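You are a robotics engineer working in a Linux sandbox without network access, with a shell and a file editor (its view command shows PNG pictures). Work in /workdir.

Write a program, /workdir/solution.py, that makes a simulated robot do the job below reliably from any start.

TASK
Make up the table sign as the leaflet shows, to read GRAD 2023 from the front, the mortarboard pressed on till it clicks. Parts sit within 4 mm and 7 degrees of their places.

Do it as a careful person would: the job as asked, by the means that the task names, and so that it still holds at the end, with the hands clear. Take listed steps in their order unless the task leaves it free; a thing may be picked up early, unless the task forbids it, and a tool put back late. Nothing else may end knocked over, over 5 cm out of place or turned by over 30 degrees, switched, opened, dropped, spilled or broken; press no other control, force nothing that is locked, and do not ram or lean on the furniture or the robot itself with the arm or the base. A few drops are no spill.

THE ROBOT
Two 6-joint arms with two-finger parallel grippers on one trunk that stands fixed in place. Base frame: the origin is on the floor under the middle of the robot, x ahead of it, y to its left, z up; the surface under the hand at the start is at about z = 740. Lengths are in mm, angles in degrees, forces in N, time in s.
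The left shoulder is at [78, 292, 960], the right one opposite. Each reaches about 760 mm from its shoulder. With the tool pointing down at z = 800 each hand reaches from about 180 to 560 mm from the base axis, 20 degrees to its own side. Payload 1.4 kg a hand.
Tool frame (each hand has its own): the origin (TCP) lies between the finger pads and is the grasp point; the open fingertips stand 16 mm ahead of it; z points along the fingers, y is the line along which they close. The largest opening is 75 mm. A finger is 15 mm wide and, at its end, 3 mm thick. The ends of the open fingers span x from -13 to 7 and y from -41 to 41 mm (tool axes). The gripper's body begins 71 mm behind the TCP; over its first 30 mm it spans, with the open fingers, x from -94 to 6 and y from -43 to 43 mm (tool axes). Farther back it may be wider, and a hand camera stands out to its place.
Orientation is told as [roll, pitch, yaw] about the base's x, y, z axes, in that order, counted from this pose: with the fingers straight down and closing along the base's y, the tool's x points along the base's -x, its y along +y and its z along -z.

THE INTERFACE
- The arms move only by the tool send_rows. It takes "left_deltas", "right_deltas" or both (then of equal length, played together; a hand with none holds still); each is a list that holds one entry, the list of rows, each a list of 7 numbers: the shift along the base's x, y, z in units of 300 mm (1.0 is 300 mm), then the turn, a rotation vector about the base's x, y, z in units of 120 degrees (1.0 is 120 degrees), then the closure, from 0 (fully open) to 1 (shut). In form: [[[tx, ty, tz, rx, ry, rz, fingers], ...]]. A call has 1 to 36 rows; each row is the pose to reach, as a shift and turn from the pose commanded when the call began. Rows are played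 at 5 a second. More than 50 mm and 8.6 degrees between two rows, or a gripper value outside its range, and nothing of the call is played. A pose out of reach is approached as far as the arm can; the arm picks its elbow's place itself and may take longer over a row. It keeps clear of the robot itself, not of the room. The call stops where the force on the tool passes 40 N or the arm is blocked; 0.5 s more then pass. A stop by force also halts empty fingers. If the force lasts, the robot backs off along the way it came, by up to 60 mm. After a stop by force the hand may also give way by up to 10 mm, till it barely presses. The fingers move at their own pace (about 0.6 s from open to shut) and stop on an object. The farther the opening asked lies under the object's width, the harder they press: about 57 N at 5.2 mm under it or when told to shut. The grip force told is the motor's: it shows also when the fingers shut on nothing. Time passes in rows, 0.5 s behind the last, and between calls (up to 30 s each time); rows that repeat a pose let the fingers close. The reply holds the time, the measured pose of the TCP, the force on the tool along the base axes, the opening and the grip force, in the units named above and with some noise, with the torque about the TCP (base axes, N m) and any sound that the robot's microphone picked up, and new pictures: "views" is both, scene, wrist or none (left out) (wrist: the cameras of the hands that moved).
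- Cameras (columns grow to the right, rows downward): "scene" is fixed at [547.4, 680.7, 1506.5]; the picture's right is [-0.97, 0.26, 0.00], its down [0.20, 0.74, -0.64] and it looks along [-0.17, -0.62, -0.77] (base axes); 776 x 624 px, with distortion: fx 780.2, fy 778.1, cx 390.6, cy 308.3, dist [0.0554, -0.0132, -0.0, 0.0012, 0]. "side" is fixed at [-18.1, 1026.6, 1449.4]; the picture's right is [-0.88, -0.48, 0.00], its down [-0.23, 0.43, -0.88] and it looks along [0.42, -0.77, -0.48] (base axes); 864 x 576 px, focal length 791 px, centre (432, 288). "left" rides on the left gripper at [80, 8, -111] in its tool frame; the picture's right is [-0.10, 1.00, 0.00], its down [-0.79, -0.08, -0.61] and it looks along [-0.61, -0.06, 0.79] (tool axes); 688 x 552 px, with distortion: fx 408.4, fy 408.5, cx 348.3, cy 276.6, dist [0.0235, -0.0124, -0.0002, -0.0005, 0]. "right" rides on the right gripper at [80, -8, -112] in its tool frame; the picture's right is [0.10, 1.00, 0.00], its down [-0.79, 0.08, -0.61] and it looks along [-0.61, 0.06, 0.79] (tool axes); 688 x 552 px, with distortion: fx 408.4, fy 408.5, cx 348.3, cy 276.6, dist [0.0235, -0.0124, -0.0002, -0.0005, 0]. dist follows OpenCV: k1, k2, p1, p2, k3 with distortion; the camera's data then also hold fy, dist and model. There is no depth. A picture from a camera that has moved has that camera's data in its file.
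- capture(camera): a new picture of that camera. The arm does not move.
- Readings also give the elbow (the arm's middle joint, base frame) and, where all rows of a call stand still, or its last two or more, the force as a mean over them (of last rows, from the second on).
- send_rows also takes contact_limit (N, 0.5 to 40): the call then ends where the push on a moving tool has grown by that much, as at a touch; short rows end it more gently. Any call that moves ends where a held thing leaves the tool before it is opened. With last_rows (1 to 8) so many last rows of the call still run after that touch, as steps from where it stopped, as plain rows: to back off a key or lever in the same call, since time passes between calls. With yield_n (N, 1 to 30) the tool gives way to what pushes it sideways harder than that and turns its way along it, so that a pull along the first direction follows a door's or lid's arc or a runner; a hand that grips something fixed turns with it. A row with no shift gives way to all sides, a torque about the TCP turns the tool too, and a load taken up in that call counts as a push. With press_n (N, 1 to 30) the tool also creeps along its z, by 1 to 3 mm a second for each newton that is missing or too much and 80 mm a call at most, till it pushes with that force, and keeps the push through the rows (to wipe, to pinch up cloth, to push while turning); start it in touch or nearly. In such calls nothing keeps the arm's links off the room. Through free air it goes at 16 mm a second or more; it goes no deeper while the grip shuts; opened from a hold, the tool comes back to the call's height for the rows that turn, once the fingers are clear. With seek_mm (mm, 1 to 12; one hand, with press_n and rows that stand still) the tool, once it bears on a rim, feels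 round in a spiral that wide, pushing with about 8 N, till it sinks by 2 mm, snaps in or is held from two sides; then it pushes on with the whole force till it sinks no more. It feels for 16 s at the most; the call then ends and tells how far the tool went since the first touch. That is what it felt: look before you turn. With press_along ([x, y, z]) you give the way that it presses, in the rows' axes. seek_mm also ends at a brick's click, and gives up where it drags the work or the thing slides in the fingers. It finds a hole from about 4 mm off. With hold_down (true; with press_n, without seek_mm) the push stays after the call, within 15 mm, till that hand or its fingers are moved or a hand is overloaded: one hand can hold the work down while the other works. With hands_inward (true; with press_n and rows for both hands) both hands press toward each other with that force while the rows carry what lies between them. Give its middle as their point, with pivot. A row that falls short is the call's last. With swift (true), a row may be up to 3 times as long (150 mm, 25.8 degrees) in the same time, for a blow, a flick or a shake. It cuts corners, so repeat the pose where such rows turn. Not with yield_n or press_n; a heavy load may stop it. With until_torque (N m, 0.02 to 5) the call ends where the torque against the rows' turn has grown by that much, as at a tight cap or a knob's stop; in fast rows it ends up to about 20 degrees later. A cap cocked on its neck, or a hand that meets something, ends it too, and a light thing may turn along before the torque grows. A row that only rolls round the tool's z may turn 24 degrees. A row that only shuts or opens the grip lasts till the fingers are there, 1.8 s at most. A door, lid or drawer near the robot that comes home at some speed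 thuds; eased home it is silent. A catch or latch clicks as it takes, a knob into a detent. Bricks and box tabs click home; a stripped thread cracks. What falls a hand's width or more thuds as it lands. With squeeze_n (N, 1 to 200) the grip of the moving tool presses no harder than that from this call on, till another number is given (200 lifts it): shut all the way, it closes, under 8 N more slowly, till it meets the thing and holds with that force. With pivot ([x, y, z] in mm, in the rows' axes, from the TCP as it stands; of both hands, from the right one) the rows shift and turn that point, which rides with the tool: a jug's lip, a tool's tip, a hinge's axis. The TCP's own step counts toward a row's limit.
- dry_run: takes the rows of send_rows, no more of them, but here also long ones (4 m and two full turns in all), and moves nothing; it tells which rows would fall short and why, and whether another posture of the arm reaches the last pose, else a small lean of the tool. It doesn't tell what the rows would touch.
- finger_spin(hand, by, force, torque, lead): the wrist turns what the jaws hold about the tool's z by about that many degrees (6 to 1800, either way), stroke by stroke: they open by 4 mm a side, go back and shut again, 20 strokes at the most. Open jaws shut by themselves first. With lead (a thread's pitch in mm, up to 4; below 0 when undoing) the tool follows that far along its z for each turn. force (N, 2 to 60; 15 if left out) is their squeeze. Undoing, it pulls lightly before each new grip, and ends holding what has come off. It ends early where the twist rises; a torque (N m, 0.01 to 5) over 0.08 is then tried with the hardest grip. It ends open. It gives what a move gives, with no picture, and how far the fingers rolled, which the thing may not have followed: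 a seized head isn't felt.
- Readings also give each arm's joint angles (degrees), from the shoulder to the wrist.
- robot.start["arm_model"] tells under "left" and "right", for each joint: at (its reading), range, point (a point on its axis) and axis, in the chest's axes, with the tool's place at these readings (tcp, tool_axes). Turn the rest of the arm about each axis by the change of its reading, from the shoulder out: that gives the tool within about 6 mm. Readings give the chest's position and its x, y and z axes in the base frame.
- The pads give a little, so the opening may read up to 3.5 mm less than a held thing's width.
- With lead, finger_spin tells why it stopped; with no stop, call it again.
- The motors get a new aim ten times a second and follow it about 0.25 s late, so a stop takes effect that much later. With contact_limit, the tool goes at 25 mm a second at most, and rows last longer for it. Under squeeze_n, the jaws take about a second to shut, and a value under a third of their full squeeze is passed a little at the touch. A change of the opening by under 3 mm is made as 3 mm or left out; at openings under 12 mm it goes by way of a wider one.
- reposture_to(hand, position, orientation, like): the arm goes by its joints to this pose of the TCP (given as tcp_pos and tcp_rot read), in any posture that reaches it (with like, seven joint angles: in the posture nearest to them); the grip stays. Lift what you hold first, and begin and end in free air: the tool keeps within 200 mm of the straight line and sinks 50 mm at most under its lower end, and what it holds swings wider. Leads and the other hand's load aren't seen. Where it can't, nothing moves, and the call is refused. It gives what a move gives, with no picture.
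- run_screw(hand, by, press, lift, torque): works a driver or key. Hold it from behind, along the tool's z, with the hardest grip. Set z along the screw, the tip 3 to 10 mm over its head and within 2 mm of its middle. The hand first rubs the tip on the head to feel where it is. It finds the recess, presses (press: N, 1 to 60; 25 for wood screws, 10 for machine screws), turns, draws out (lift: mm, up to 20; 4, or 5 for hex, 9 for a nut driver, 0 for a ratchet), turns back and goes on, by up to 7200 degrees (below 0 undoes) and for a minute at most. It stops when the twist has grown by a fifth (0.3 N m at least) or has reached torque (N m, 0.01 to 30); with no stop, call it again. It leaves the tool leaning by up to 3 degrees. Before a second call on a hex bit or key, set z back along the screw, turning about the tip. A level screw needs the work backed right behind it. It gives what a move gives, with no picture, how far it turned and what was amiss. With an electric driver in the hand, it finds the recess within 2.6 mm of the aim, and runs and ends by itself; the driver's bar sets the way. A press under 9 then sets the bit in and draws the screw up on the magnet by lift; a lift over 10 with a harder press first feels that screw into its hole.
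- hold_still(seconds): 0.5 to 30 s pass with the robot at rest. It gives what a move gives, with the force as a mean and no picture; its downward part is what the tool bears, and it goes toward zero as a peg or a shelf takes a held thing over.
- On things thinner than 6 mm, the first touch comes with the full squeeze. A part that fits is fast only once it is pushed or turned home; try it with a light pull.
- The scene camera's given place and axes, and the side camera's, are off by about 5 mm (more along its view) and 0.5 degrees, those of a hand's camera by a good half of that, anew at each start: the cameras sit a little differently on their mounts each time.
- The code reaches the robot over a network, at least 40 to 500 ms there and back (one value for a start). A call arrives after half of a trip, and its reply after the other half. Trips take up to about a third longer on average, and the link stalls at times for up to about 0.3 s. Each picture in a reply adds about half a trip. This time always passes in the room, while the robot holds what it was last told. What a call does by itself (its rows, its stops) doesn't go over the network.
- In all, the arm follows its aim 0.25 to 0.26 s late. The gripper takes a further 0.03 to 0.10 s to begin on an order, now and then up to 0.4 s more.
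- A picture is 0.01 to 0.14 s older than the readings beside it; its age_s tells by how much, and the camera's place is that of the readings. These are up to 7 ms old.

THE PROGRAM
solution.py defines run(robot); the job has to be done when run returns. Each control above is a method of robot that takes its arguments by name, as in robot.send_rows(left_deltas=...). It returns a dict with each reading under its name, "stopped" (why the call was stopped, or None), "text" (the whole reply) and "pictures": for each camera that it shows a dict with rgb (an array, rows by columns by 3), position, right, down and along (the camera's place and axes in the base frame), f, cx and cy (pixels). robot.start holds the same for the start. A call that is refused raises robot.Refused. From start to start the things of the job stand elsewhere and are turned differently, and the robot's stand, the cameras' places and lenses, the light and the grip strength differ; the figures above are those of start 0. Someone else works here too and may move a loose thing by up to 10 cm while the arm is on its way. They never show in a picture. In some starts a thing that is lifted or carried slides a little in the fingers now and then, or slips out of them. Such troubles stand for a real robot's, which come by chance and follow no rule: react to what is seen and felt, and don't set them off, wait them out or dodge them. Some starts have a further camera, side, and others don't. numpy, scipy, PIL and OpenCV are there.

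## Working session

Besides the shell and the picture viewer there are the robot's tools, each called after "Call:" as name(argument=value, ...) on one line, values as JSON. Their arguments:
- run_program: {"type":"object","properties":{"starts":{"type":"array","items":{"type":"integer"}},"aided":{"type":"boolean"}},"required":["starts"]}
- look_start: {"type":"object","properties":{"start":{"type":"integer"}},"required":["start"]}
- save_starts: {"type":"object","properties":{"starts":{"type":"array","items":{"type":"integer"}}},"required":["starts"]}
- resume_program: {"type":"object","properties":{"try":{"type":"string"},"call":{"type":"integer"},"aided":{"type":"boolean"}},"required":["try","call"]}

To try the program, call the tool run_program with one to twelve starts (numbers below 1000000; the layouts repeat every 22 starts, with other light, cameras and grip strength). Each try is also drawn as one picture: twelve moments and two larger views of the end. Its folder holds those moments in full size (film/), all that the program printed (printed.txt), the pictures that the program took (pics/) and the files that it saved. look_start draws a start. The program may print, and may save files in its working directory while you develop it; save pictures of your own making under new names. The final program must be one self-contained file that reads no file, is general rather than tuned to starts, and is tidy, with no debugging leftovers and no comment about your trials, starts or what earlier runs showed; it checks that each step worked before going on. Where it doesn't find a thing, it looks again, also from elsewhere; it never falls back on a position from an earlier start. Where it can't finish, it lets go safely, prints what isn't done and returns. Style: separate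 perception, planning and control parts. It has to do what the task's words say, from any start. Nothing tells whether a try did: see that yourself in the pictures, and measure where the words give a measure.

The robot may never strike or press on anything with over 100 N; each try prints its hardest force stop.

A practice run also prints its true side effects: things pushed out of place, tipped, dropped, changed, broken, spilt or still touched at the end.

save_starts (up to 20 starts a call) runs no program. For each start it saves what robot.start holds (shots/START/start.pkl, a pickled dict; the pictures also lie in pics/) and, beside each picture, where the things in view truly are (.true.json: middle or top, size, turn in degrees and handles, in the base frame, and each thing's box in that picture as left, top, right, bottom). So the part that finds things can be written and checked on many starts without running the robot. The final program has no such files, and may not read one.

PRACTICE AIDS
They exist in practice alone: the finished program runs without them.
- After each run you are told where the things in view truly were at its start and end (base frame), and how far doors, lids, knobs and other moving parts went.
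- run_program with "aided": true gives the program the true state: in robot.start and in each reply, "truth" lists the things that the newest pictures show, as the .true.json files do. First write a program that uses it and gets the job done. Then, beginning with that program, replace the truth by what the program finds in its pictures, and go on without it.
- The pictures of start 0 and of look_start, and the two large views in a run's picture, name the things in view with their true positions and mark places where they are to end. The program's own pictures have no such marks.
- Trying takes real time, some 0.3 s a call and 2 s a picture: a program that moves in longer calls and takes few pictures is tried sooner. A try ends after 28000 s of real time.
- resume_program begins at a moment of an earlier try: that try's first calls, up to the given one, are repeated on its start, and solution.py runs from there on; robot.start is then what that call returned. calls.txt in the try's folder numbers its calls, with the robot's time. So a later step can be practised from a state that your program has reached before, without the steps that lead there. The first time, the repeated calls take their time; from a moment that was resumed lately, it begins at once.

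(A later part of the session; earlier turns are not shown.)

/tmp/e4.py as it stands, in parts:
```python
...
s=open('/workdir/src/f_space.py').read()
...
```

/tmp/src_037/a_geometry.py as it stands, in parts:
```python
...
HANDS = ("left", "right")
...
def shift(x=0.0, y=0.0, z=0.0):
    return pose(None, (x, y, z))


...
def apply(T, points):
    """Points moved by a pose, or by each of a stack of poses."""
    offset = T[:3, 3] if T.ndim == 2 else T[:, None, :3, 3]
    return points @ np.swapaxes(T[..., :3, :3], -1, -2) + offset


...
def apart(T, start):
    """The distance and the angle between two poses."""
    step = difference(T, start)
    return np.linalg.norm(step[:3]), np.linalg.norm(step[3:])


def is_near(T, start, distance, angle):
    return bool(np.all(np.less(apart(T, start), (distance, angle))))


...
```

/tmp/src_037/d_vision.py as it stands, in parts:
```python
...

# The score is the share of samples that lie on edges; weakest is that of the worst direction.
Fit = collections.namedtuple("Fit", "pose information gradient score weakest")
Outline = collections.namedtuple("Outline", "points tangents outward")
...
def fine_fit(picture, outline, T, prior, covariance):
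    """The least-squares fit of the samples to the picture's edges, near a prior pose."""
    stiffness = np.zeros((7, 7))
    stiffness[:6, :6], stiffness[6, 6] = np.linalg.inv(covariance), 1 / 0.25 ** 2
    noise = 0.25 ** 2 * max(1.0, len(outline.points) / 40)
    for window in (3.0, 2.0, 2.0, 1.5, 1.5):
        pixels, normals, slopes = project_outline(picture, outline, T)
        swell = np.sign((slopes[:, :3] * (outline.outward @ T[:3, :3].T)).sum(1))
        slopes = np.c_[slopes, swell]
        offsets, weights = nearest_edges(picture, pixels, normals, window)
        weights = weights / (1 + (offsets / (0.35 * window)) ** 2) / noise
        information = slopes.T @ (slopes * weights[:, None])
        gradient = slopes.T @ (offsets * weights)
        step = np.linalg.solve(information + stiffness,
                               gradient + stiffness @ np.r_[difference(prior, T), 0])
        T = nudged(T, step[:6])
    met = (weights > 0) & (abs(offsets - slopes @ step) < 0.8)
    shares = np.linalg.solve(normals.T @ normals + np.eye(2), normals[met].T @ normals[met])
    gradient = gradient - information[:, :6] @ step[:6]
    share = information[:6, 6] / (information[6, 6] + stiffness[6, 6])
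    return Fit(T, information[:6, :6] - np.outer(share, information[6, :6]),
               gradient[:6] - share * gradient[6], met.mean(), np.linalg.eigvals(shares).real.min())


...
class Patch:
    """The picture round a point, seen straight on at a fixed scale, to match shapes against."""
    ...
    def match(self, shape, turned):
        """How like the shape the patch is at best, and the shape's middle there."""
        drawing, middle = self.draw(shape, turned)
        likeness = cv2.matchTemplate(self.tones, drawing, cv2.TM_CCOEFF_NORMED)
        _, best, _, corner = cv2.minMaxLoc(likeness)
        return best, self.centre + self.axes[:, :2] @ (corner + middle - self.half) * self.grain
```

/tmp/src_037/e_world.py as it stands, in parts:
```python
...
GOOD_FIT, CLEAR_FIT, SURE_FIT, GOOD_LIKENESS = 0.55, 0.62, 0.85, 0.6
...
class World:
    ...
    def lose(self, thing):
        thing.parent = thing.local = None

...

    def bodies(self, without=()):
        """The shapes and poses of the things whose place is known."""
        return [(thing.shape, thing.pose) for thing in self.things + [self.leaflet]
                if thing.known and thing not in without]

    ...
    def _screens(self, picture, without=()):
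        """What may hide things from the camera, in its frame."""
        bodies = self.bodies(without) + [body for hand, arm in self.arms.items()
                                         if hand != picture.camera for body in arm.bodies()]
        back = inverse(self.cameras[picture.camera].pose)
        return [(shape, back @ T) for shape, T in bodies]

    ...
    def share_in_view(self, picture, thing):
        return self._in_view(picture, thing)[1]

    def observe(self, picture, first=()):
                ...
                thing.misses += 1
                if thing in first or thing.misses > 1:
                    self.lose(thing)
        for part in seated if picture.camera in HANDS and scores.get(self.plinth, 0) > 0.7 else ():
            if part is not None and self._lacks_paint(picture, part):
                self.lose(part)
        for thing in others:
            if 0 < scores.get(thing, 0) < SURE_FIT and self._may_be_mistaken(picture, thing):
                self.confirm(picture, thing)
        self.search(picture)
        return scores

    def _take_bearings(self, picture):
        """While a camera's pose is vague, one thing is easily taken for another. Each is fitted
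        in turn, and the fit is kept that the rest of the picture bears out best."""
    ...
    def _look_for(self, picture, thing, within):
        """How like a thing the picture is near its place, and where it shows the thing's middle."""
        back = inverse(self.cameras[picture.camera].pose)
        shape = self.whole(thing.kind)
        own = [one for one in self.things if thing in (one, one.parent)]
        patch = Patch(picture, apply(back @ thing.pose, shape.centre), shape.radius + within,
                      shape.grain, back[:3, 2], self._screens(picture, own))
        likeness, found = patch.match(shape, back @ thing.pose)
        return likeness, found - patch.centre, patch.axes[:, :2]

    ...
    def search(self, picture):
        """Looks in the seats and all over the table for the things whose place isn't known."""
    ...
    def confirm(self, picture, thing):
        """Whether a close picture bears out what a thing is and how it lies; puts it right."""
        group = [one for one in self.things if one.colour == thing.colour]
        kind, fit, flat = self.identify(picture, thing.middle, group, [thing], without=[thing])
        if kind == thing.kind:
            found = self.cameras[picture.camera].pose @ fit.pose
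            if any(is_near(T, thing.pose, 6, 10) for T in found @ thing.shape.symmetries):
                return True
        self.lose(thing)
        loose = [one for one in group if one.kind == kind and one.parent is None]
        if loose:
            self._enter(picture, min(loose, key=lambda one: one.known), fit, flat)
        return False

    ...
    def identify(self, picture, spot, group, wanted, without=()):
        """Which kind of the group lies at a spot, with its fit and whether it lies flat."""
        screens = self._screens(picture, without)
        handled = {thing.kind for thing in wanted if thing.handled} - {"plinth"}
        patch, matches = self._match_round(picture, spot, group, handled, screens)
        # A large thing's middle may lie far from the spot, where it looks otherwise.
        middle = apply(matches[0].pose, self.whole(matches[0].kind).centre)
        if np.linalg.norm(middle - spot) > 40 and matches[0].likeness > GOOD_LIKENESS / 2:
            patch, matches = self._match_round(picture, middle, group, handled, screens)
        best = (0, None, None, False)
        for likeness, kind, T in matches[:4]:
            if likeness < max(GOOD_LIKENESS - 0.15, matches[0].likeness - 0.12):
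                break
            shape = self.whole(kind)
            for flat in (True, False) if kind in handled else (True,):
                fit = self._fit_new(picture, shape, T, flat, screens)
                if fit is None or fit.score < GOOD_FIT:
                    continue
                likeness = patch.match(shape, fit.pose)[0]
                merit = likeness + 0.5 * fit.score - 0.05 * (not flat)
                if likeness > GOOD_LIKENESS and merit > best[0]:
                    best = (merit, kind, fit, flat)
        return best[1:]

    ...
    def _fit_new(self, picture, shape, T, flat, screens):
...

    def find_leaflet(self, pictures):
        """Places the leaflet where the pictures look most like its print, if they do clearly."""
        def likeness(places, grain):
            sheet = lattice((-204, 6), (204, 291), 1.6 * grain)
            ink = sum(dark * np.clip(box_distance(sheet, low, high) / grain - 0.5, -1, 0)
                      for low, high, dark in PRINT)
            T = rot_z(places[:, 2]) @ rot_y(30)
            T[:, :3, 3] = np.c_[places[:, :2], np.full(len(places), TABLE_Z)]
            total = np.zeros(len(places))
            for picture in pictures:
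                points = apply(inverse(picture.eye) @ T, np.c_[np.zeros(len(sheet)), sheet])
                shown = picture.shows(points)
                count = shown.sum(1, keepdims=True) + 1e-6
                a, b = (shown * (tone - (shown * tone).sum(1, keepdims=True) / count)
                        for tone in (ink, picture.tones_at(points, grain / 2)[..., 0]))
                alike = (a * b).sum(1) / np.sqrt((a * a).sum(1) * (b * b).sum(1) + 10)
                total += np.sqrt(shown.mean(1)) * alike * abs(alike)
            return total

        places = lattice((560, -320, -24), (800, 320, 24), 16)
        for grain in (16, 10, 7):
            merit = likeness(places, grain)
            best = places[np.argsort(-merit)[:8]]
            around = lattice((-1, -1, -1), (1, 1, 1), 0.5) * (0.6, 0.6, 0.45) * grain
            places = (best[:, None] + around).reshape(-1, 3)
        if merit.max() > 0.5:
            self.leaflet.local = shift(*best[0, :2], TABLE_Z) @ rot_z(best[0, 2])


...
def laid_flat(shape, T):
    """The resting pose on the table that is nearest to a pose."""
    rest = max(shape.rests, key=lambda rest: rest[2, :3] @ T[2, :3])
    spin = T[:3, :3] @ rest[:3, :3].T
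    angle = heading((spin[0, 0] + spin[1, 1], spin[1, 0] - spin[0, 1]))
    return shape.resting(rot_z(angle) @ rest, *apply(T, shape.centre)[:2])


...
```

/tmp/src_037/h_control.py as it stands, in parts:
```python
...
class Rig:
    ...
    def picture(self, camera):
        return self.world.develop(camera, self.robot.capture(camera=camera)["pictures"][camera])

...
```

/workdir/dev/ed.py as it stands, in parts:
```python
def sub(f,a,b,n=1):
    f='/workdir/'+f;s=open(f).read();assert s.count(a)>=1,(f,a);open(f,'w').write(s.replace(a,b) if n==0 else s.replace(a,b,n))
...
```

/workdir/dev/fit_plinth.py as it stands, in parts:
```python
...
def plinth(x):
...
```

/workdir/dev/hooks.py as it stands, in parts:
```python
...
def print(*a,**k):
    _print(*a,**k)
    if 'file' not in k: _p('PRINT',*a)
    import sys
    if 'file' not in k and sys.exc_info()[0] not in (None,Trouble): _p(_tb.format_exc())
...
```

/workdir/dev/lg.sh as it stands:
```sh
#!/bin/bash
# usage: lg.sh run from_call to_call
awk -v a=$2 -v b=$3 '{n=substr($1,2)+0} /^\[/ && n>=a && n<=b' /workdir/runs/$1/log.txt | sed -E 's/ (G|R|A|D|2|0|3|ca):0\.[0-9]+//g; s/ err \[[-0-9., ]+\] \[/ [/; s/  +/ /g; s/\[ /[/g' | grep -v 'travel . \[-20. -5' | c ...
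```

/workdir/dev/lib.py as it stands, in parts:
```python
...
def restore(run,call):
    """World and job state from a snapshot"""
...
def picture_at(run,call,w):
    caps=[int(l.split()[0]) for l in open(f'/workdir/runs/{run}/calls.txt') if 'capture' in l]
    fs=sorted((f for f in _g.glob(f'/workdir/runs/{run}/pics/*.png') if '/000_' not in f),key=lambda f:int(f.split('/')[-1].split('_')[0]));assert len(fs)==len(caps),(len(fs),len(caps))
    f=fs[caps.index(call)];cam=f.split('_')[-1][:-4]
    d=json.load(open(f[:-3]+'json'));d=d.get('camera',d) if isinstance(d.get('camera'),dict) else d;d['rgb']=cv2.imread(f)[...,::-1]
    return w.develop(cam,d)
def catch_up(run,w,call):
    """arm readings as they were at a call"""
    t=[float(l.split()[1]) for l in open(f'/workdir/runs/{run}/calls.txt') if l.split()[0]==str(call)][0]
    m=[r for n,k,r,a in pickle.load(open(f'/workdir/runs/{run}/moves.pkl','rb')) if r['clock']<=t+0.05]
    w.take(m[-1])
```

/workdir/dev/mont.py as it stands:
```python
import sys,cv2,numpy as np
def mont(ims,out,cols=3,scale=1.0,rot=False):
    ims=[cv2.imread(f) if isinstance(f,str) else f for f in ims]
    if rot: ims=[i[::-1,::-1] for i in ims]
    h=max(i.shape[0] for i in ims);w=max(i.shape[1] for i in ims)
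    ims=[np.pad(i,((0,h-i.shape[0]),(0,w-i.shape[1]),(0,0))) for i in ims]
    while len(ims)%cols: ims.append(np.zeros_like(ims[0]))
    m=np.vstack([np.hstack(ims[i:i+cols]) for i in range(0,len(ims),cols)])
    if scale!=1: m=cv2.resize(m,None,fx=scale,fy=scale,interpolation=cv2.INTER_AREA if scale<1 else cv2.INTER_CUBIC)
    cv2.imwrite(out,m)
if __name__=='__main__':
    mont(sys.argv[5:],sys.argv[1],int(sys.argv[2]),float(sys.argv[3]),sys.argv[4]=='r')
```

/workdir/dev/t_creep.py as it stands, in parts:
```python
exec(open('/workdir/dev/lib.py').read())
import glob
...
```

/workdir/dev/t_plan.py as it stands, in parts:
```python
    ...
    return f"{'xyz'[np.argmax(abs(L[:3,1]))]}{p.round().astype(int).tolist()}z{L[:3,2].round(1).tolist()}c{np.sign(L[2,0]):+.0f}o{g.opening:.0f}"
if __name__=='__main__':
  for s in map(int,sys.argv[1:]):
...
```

```bash
cd /workdir && dev/lg.sh 037_start266 0 30 190; dev/lg.sh 037_start269 100 130 190; R=runs/037_start266; python3 dev/mont.py /tmp/m.png 3 0.6 n $R/o00[4-9]*.jpg
```

```text
[0 0] leaflet (array([688. , 122.8]), np.float64(-10.25))
[0 0] pic 1 scene ('NEW', ['R', 'A', 'D', '2', '0', '3', 'cap']) 4.2s
[0 0] confirm 2 True
[0 0] confirm 0 True
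[0 0] confirm R True
[0 0] pic 2 left 3.3s
[0 0] pic 3 right ('NEW', ['G', '2']) 1.0s
[0 0] SURVEY
[5 16] pic 4 scene 0.6s
[6 16] pic 5 left 0.5s
[7 16] pic 6 right 0.5s
[7 16] GLANCE left plinth
[8 22] travel l [36. 29. 87. 53. 93. -63.] [437.7 85.7 907.7]
[9 22] pic 7 left 0.5s
[10 22] pic 8 scene 0.8s
[11 29] GLANCE right plinth
[12 33] travel r [32. 28. 86. 30. 87. -78.] [527.1 -61. 941.2]
[13 33] pic 9 right 0.9s
[14 33] pic 10 scene 0.4s
[15 40] GLANCE left plinth
[16 43] travel l [9. 14. 100. 59. 94. -47.] [401.5 285.3 933.7]
[17 43] pic 11 left ('NEW', ['plinth']) 0.4s
[18 43] pic 12 scene pl:0.84 0.3s
[19 47] GLANCE right plinth
[20 52] travel r [41. 28. 80. 50. 90. -85.] [463.5 -38.4 949.9]
[21 52] pic 13 right pl:0.64 0.2s
[22 52] pic 14 scene pl:0.85 0.2s
[23 58] MOVE_PLINTH 
[23 58] SLIDE goal [350. 0.]@-70 clear [6, 8] left x[0, 30, 82]z[-0.0, 0.71, -0.71]c-1o37 m24
[23 58] RELOCATE 2 6 goal [350. 0.]@-70 clear [6, 8] left x[0, 30, 82]z[-0.0, 0.71, -0.71]c-1o37 m24
[23 58] COME_DOWN 2 left x[0, -4, 8]z[0.0, 0.94, 0.34]c-1o58 m30
[24 64] travel l [11. 14. 130. 19. 84. -21.] [372.7 233.5 816.5]
[25 64] pic 15 scene pl:0.81 0.2s
[26 64] pic 16 left 2*:0.87 pl:0.81 2[395.1 217.3 748.2]@-124 0.2s
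[27 67] glide l 35.3 err [0.2 -0.4 -0.3 0.2 0.1 -0.2] F [0.5 0.6 1.2] w 58.0
[28 67] pic 17 left 2*:0.85 pl:0.75 2[395.3 217.3 748.2]@-124 0.2s
[29 69] glide l 19.8 err [-0. -1.1 0.7 -0.1 0.1 0. ] F [-0.4 -0.1 1.5] w 58.0
[30 71] grip l 36.0 35.3 True moved [-0.6 -0.3 -0.5 -0.1 0. -0.1]
[100 196] glide r 3.0 err [0.9 2.7 -0.9 0.1 0.3 0.3] F [-1.9 0.1 0.2] w 75.0
[101 197] glide r 3.0 err [0.5 1.8 -2. -0. 0.2 0.2] F [3.1 -0.1 -0.8] w 75.0
[102 199] glide r 18.1 err [0.8 -3.1 1.2 0. -0.1 -0.3] F [-1.1 1. 1.1] w 75.0
[103 200] glide r 3.5 err [1.1 -3.7 0.2 -0.2 -0.4 -0.4] F [2.5 0.3 -0.8] w 75.0
[104 202] glide r 3.9 err [0.2 -1.8 0.1 -0.1 -0.1 -0.1] F [1.7 -0.1 -1.7] w 75.0
[105 204] grip r 52.0 50.8 True moved [0.2 0.9 2.1 -0. -0. 0.2]
[106 206] !! send_rows stopped in row 5 (right hand): the held thing left the tool; the commanded pose is now the measured one ['stopped in row 5 (right hand): the held thing left the tool; 
[106 206] PRINT Trouble: the G slipped from the right hand
[106 206] START_AFRESH
[108 210] SURVEY
[109 210] pic 47 scene ('NEW', ['G', 'R', 'A', 'D', '2', '0', '3', 'cap']) 7.3s
[110 210] pic 48 left ('NEW', ['2']) 0.7s
[111 210] pic 49 right 0.7s
[111 210] GLANCE left plinth
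[113 225] travel l [32. 31. 84. 39. 92. -22.] [475.5 80.4 917.9]
[114 225] pic 50 left 0.8s
[115 225] pic 51 scene 0.8s
[116 231] GLANCE right plinth
[117 235] travel r [22. 35. 87. 38. 68. 59.] [460.6 -37.6 904.1]
[118 235] pic 52 right 0.5s
[119 235] pic 53 scene ('NEW', ['plinth']) 0.5s
[120 241] GLANCE left plinth
[121 246] travel l [55. 19. 87. 47. 97. -58.] [368.6 -22.7 989.9]
[122 246] pic 54 left pl:0.69 1.4s
[123 246] pic 55 scene pl:0.77 0.3s
[124 253] GLANCE right plinth
[125 256] travel r [38. 12. 97. 65. 94. 20.] [296.1 -95. 953.3]
[126 256] pic 56 right pl:0.75 0.3s
[127 256] pic 57 scene pl:0.81 0.2s
[128 260] COME_DOWN G right x[0, -5, 8]z[0.0, 0.71, 0.71]c-1o74 m22
[129 265] travel r [-4. 59. 64. 16. 94. 1.] [667.4 -358.2 818.2]
[130 265] pic 58 scene pl:0.79 0.2s
```

View /tmp/m.png

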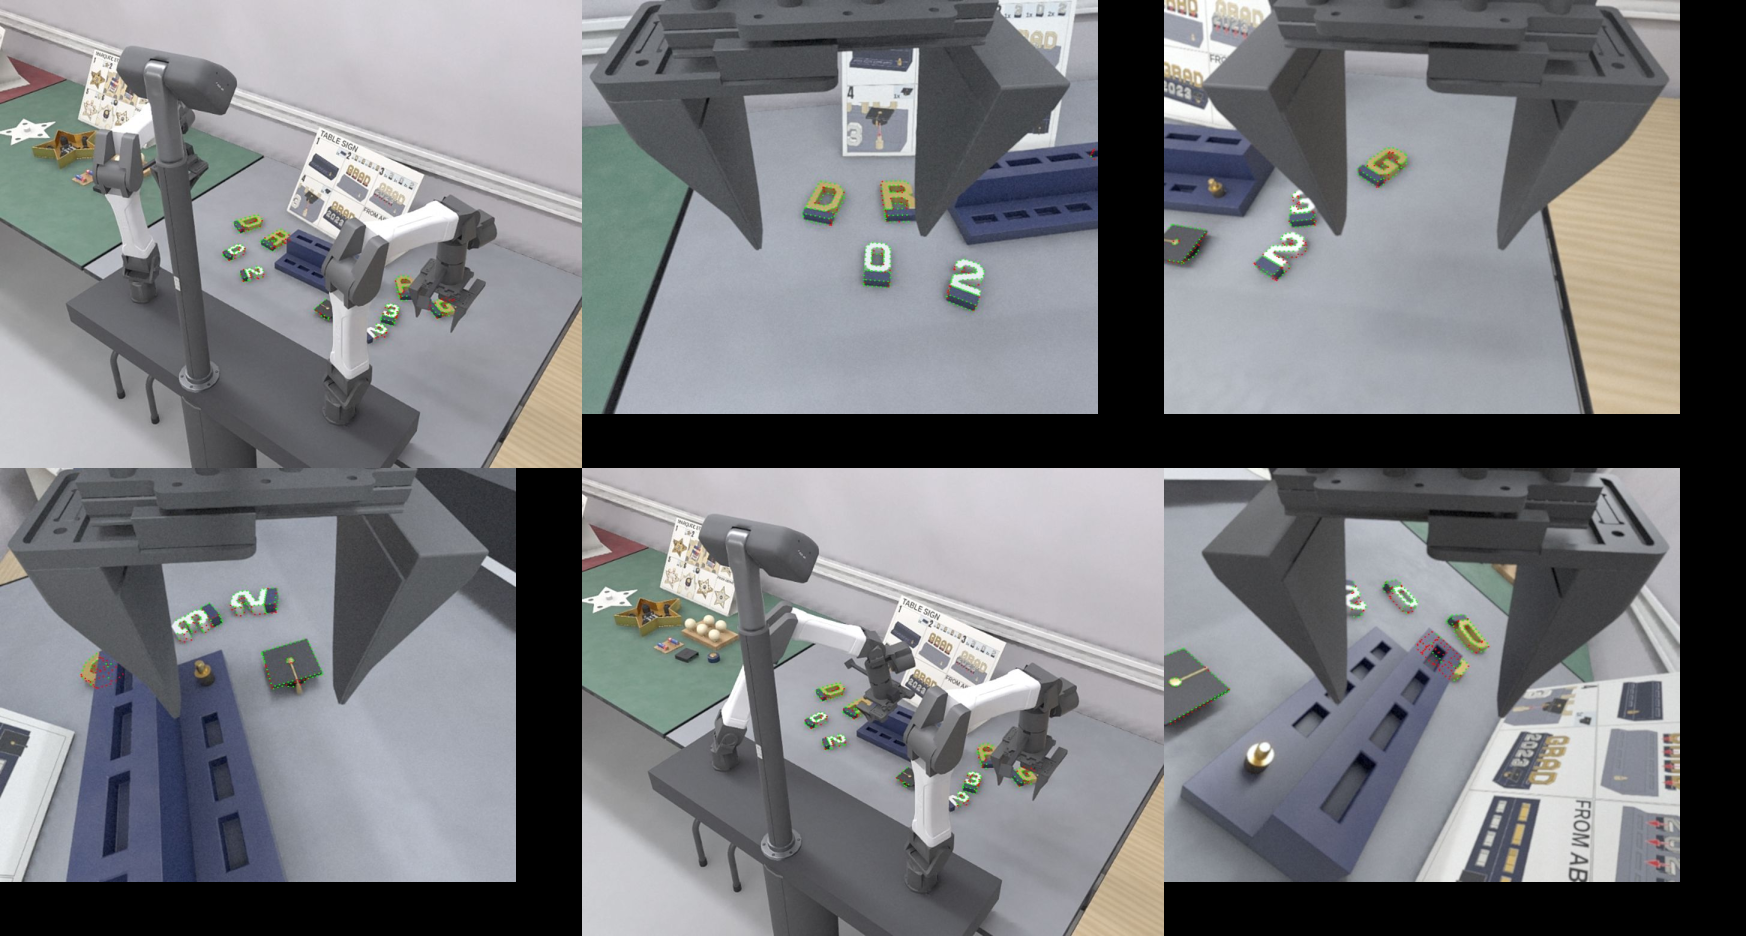

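```bash
cd /workdir && cat > dev/t_plinth.py <<'EOF'
"""search for the plinth in logged hand pictures taken before it was moved"""
exec(open('/workdir/dev/lib.py').read())
import re
CACHE='/tmp/plinth_cases.pkl'
def cases():
    out=[]
    for f in sorted(_g.glob('/workdir/runs/0[23][0-9]_*/log.txt')):
        run=f.split('/')[-2]
        if int(run[:3])<26 or 'pic 1 ' not in open(f).read(): continue
        L=open(f).read().split('\n')
        snaps=sorted(int(s[-8:-4]) for s in _g.glob(f'/workdir/runs/{run}/s*.pkl'))
        moved=next((int(l[1:].split()[0]) for l in L if re.search(r'grip \w (60|13)',l)),10**6)
        first=next((int(l[1:].split()[0]) for l in L if 'SEAT' in l),10**6)
        good=[s for s in snaps if s<min(moved,first+1)]
        if not good or run=='037_start269': continue
        for l in L:
            m=re.match(r'\[(\d+) \d+\]\s+pic \d+ (left|right|scene)',l)
            if m and 0<int(m[1])<=good[-1] and (int(m[1])<8 or any('GLANCE' in x for x in L[L.index(l)-3:L.index(l)])): out.append((run,int(m[1]),good[-1]))
    return out
def prepare(run,call,snap):
    w=restore(run,snap);truth=w.plinth.pose
    if truth is None or len(w.plinth.witnesses)<2: return None
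    for p in w.parts:
        if p.in_hand: w.lose(p)
    catch_up(run,w,call);pic=picture_at(run,call,w);share=w.share_in_view(pic,w.plinth)
    return w,pic,truth,share
if __name__=='__main__':
    C=cases();k,n=map(int,sys.argv[1:3]);print(len(C))
    for c in C[k::n]:
        try: r=prepare(*c)
        except Exception as e: continue
        if r is None or r[3]<0.1: continue
        w,pic,truth,share=r
        w.lose(w.plinth);w.things=[w.plinth]+[t for t in w.parts if t.known];w.parts=w.things[1:]
        for t in w.parts: t.handled=False
        t=time.process_time();w.search(pic);t=time.process_time()-t
        res='none' if not w.plinth.known else 'ok' if is_near(w.plinth.pose,truth,15,5) else 'WRONG %.0f %.0f'%apart(w.plinth.pose,truth)
        print(*c[:2],pic.camera,'share %.2f dist %.0f'%(share,np.linalg.norm(pic.eye[:3,3]-truth[:3,3])),res,'%.1fs'%t,flush=True)
EOF
(timeout 560 python3 dev/t_plinth.py 0 2 > /tmp/pl0.txt 2>&1 & timeout 560 python3 dev/t_plinth.py 1 2 > /tmp/pl1.txt 2>&1; wait); cat > dev/plsum.py <<'EOF'
import sys,collections
rows=[l.split() for f in sys.argv[1:] for l in open(f) if 'share' in l]
c=collections.defaultdict(collections.Counter)
for r in rows: c['scene' if r[2]=='scene' else 'near' if float(r[6])<480 else 'far',min(int(float(r[4])*5),4)][r[7]]+=1
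for k in sorted(c): print(k[0],'share %.1f'%(k[1]/5),dict(c[k]))
print(len(rows),sum(float(r[-1][:-1]) for r in rows)/len(rows))
EOF
python3 dev/plsum.py /tmp/pl0.txt /tmp/pl1.txt; head -1 /tmp/pl0.txt; grep -h WRONG /tmp/pl?.txt
```

```text
far share 0.0 {'none': 3}
far share 0.2 {'none': 19, 'WRONG': 2}
far share 0.4 {'none': 38, 'ok': 13, 'WRONG': 1}
far share 0.6 {'ok': 18, 'none': 4}
near share 0.4 {'none': 2}
near share 0.6 {'ok': 5, 'none': 3, 'WRONG': 1}
near share 0.8 {'ok': 5}
scene share 0.0 {'none': 2}
scene share 0.2 {'none': 7}
scene share 0.4 {'none': 5}
scene share 0.6 {'WRONG': 2, 'ok': 8, 'none': 1}
scene share 0.8 {'ok': 45, 'none': 4, 'WRONG': 1}
189 0.3306878306878307
238
026_start203 5 scene share 0.74 dist 1422 WRONG 93 1 0.3s
034_start247 7 right share 0.39 dist 633 WRONG 88 0 0.3s
035_start253 11 left share 0.77 dist 363 WRONG 49 0 0.4s
035_start259 7 right share 0.41 dist 685 WRONG 65 0 0.3s
030_start225 5 scene share 0.95 dist 1173 WRONG 70 0 0.4s
030_start225 7 right share 0.22 dist 613 WRONG 148 1 0.3s
034_start245 5 scene share 0.61 dist 1091 WRONG 67 0 0.3s
```

```bash
cd /workdir && cat > /tmp/e3.py <<'EOF'
exec(open('/workdir/dev/ed.py').read())
sub('src/d_vision.py','''# The score is the share of samples that lie on edges; weakest is that of the worst direction.
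Fit = collections.namedtuple("Fit", "pose information gradient score weakest")''','''# The score is the share of the samples that lie on edges; weakest is that of the worst direction.
Fit = collections.namedtuple("Fit", "pose information gradient samples score weakest")''')
sub('src/d_vision.py','''               gradient[:6] - share * gradient[6], met.mean(), np.linalg.eigvals(shares).real.min())''','''               gradient[:6] - share * gradient[6], len(met), met.mean(),
               np.linalg.eigvals(shares).real.min())''')
sub('src/e_world.py','''        for likeness, kind, T in matches[:4]:
''','''        for rank, (likeness, kind, T) in enumerate(matches[:4]):
''')
sub('src/e_world.py','''                fit = self._fit_new(picture, shape, T, flat, screens)
                if fit is None or''','''                fit = self._fit_new(picture, shape, T, flat, screens)
                if fit is not None and kind == "plinth" and (rank == 0 or fit.score > GOOD_FIT):
                    fit = self._fit_lengthwise(picture, shape, fit, screens)
                if fit is None or''')
sub('src/e_world.py','''    def find_leaflet(self''','''    def _fit_lengthwise(self, picture, shape, fit, screens):
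        """The best fit among shifts of the plinth along its rows, which all look much alike."""
        T = laid_flat(shape, self.cameras[picture.camera].pose @ fit.pose)
        fits = [self._fit_new(picture, shape, T @ shift(x), True, screens)
                for x in range(-150, 151, 15)]
        return max(filter(None, [fit] + fits), key=lambda fit: fit.samples * (fit.score - 0.5))

    def find_leaflet(self''')
sub('src/e_world.py','''                self.confirm(picture, thing)
        self.search(picture)
''','''                self.confirm(picture, thing)
        if (self.plinth.known and picture.camera in set(HANDS) - self.plinth.witnesses
                and self.share_in_view(picture, self.plinth) > 0.5):
            self.confirm(picture, self.plinth)
        self.search(picture)
''')
sub('src/e_world.py','''        own = [one for one in self.things if thing in (one, one.parent)]
        patch = Patch(picture, apply(back @ thing.pose, shape.centre), shape.radius + within,
                      shape.grain, back[:3, 2], self._screens(picture, own))''','''        patch = Patch(picture, apply(back @ thing.pose, shape.centre), shape.radius + within,
                      shape.grain, back[:3, 2], self._screens(picture, self.with_parts(thing)))''')
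sub('src/e_world.py','''[thing], without=[thing])
''','''[thing],
                                        self.with_parts(thing))
''')
sub('src/e_world.py','''    def bodies(self, without=()):
''','''    def with_parts(self, thing):
        return [one for one in self.things if thing in (one, one.parent)]

    def bodies(self, without=()):
''')
EOF
python3 /tmp/e3.py; cp /tmp/pl0.txt /tmp/pl0_old.txt; cp /tmp/pl1.txt /tmp/pl1_old.txt
(timeout 560 python3 dev/t_plinth.py 0 2 > /tmp/pl0.txt 2>&1 & timeout 560 python3 dev/t_plinth.py 1 2 > /tmp/pl1.txt 2>&1; wait); python3 dev/plsum.py /tmp/pl0.txt /tmp/pl1.txt;  grep -h WRONG /tmp/pl?.txt; grep -h near /tmp/pl?.txt; grep -hv share /tmp/pl?.txt
```

```text
far share 0.0 {'none': 3}
far share 0.2 {'none': 19, 'ok': 1, 'WRONG': 1}
far share 0.4 {'none': 38, 'ok': 14}
far share 0.6 {'ok': 20, 'none': 2}
near share 0.4 {'none': 2}
near share 0.6 {'ok': 7, 'none': 2}
near share 0.8 {'ok': 5}
scene share 0.0 {'none': 2}
scene share 0.2 {'none': 7}
scene share 0.4 {'none': 5}
scene share 0.6 {'WRONG': 1, 'ok': 9, 'none': 1}
scene share 0.8 {'ok': 45, 'none': 4, 'WRONG': 1}
189 1.4343915343915346
026_start203 5 scene share 0.74 dist 1422 WRONG 93 1 2.0s
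030_start225 5 scene share 0.95 dist 1173 WRONG 70 0 1.8s
030_start225 7 right share 0.22 dist 613 WRONG 68 1 1.4s
238
238
```

```bash
cd /workdir && awk 'length>100 {print FILENAME": "FNR}' src/*.py; wc -l src/*.py; diff -r /tmp/src_037 src; cat dev/build.py; cat dev/chk.py; ls
```

```text
   179 src/a_geometry.py
   251 src/b_shapes.py
   202 src/c_robot.py
   302 src/d_vision.py
   646 src/e_world.py
   231 src/f_space.py
   452 src/g_plans.py
   223 src/h_control.py
   427 src/i_job.py
  2913 total
diff -r /tmp/src_037/d_vision.py src/d_vision.py
12,13c12,13
< # The score is the share of samples that lie on edges; weakest is that of the worst direction.
< Fit = collections.namedtuple("Fit", "pose information gradient score weakest")
---
> # The score is the share of the samples that lie on edges; weakest is that of the worst direction.
> Fit = collections.namedtuple("Fit", "pose information gradient samples score weakest")
235c235,236
<                gradient[:6] - share * gradient[6], met.mean(), np.linalg.eigvals(shares).real.min())
---
>                gradient[:6] - share * gradient[6], len(met), met.mean(),
>                np.linalg.eigvals(shares).real.min())
diff -r /tmp/src_037/e_world.py src/e_world.py
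246a247,249
>     def with_parts(self, thing):
>         return [one for one in self.things if thing in (one, one.parent)]
> 
314a318,320
>         if (self.plinth.known and picture.camera in set(HANDS) - self.plinth.witnesses
>                 and self.share_in_view(picture, self.plinth) > 0.5):
>             self.confirm(picture, self.plinth)
357d362
<         own = [one for one in self.things if thing in (one, one.parent)]
359c364
<                       shape.grain, back[:3, 2], self._screens(picture, own))
---
>                       shape.grain, back[:3, 2], self._screens(picture, self.with_parts(thing)))
471c476,477
<         kind, fit, flat = self.identify(picture, thing.middle, group, [thing], without=[thing])
---
>         kind, fit, flat = self.identify(picture, thing.middle, group, [thing],
>                                         self.with_parts(thing))
537c543
<         for likeness, kind, T in matches[:4]:
---
>         for rank, (likeness, kind, T) in enumerate(matches[:4]):
542a549,550
>                 if fit is not None and kind == "plinth" and (rank == 0 or fit.score > GOOD_FIT):
>                     fit = self._fit_lengthwise(picture, shape, fit, screens)
586a595,601
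> 
>     def _fit_lengthwise(self, picture, shape, fit, screens):
>         """The best fit among shifts of the plinth along its rows, which all look much alike."""
>         T = laid_flat(shape, self.cameras[picture.camera].pose @ fit.pose)
>         fits = [self._fit_new(picture, shape, T @ shift(x), True, screens)
>                 for x in range(-150, 151, 15)]
>         return max(filter(None, [fit] + fits), key=lambda fit: fit.samples * (fit.score - 0.5))
"""build.py [d|x] [snap=RUN:CALL] [exp=FILE] [code lines...]"""
import glob,sys,base64,zlib
s=''.join(open(f).read() for f in sorted(glob.glob('/workdir/src/*.py')))
if len(sys.argv)>1:
    s+=f"\nDRAW={'d' in sys.argv[1]}\nJOBSTEPS='survey glance start_afresh come_down watch_face move_plinth relocate lay_down hand_over seat show insert inspect give_up'.split()\n"
    for a in sys.argv[2:]:
        if a.startswith('snap='):
            r,c=a[5:].split(':');s+=f"SNAP={base64.b64encode(zlib.compress(open(f'/workdir/runs/{r}/s{int(c):04d}.pkl','rb').read()))!r}\nSNAP_CALL={c}\n"
        elif a.startswith('exp='): s+=f"EXPERIMENT={open(a[4:]).read()!r}\n"
        else: s+=a+'\n'
    s+=open('/workdir/dev/hooks.py').read()
open('/workdir/solution.py','w').write(s);compile(s,'s','exec')
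"""stdin: lines 'start: x y z yaw; ...' in the order plinth G R A D 2 0 2 3 cap -> places in the plinth's frame"""
import sys, re, numpy as np
for line in sys.stdin:
    if ':' not in line: continue
    name, rest = line.split(':', 1)
    v = np.array([float(x) for x in re.findall(r'-?\d+\.?\d*', rest)]).reshape(10, 4)
    a = np.radians(v[0, 3]); R = np.array([[np.cos(a), -np.sin(a)], [np.sin(a), np.cos(a)]])
    loc = (v[1:, :2] - v[0, :2]) @ R
    dy = (v[1:, 3] - v[0, 3] + 180) % 360 - 180
    print(name, ' '.join('%s(%.0f,%.0f,%.0f,%+.0f)' % (n, *l, z, d) for n, l, z, d in zip('GRAD2023c', loc, v[1:, 2], dy)))
dev
pics
runs
shots
solution.py
src
start0
```

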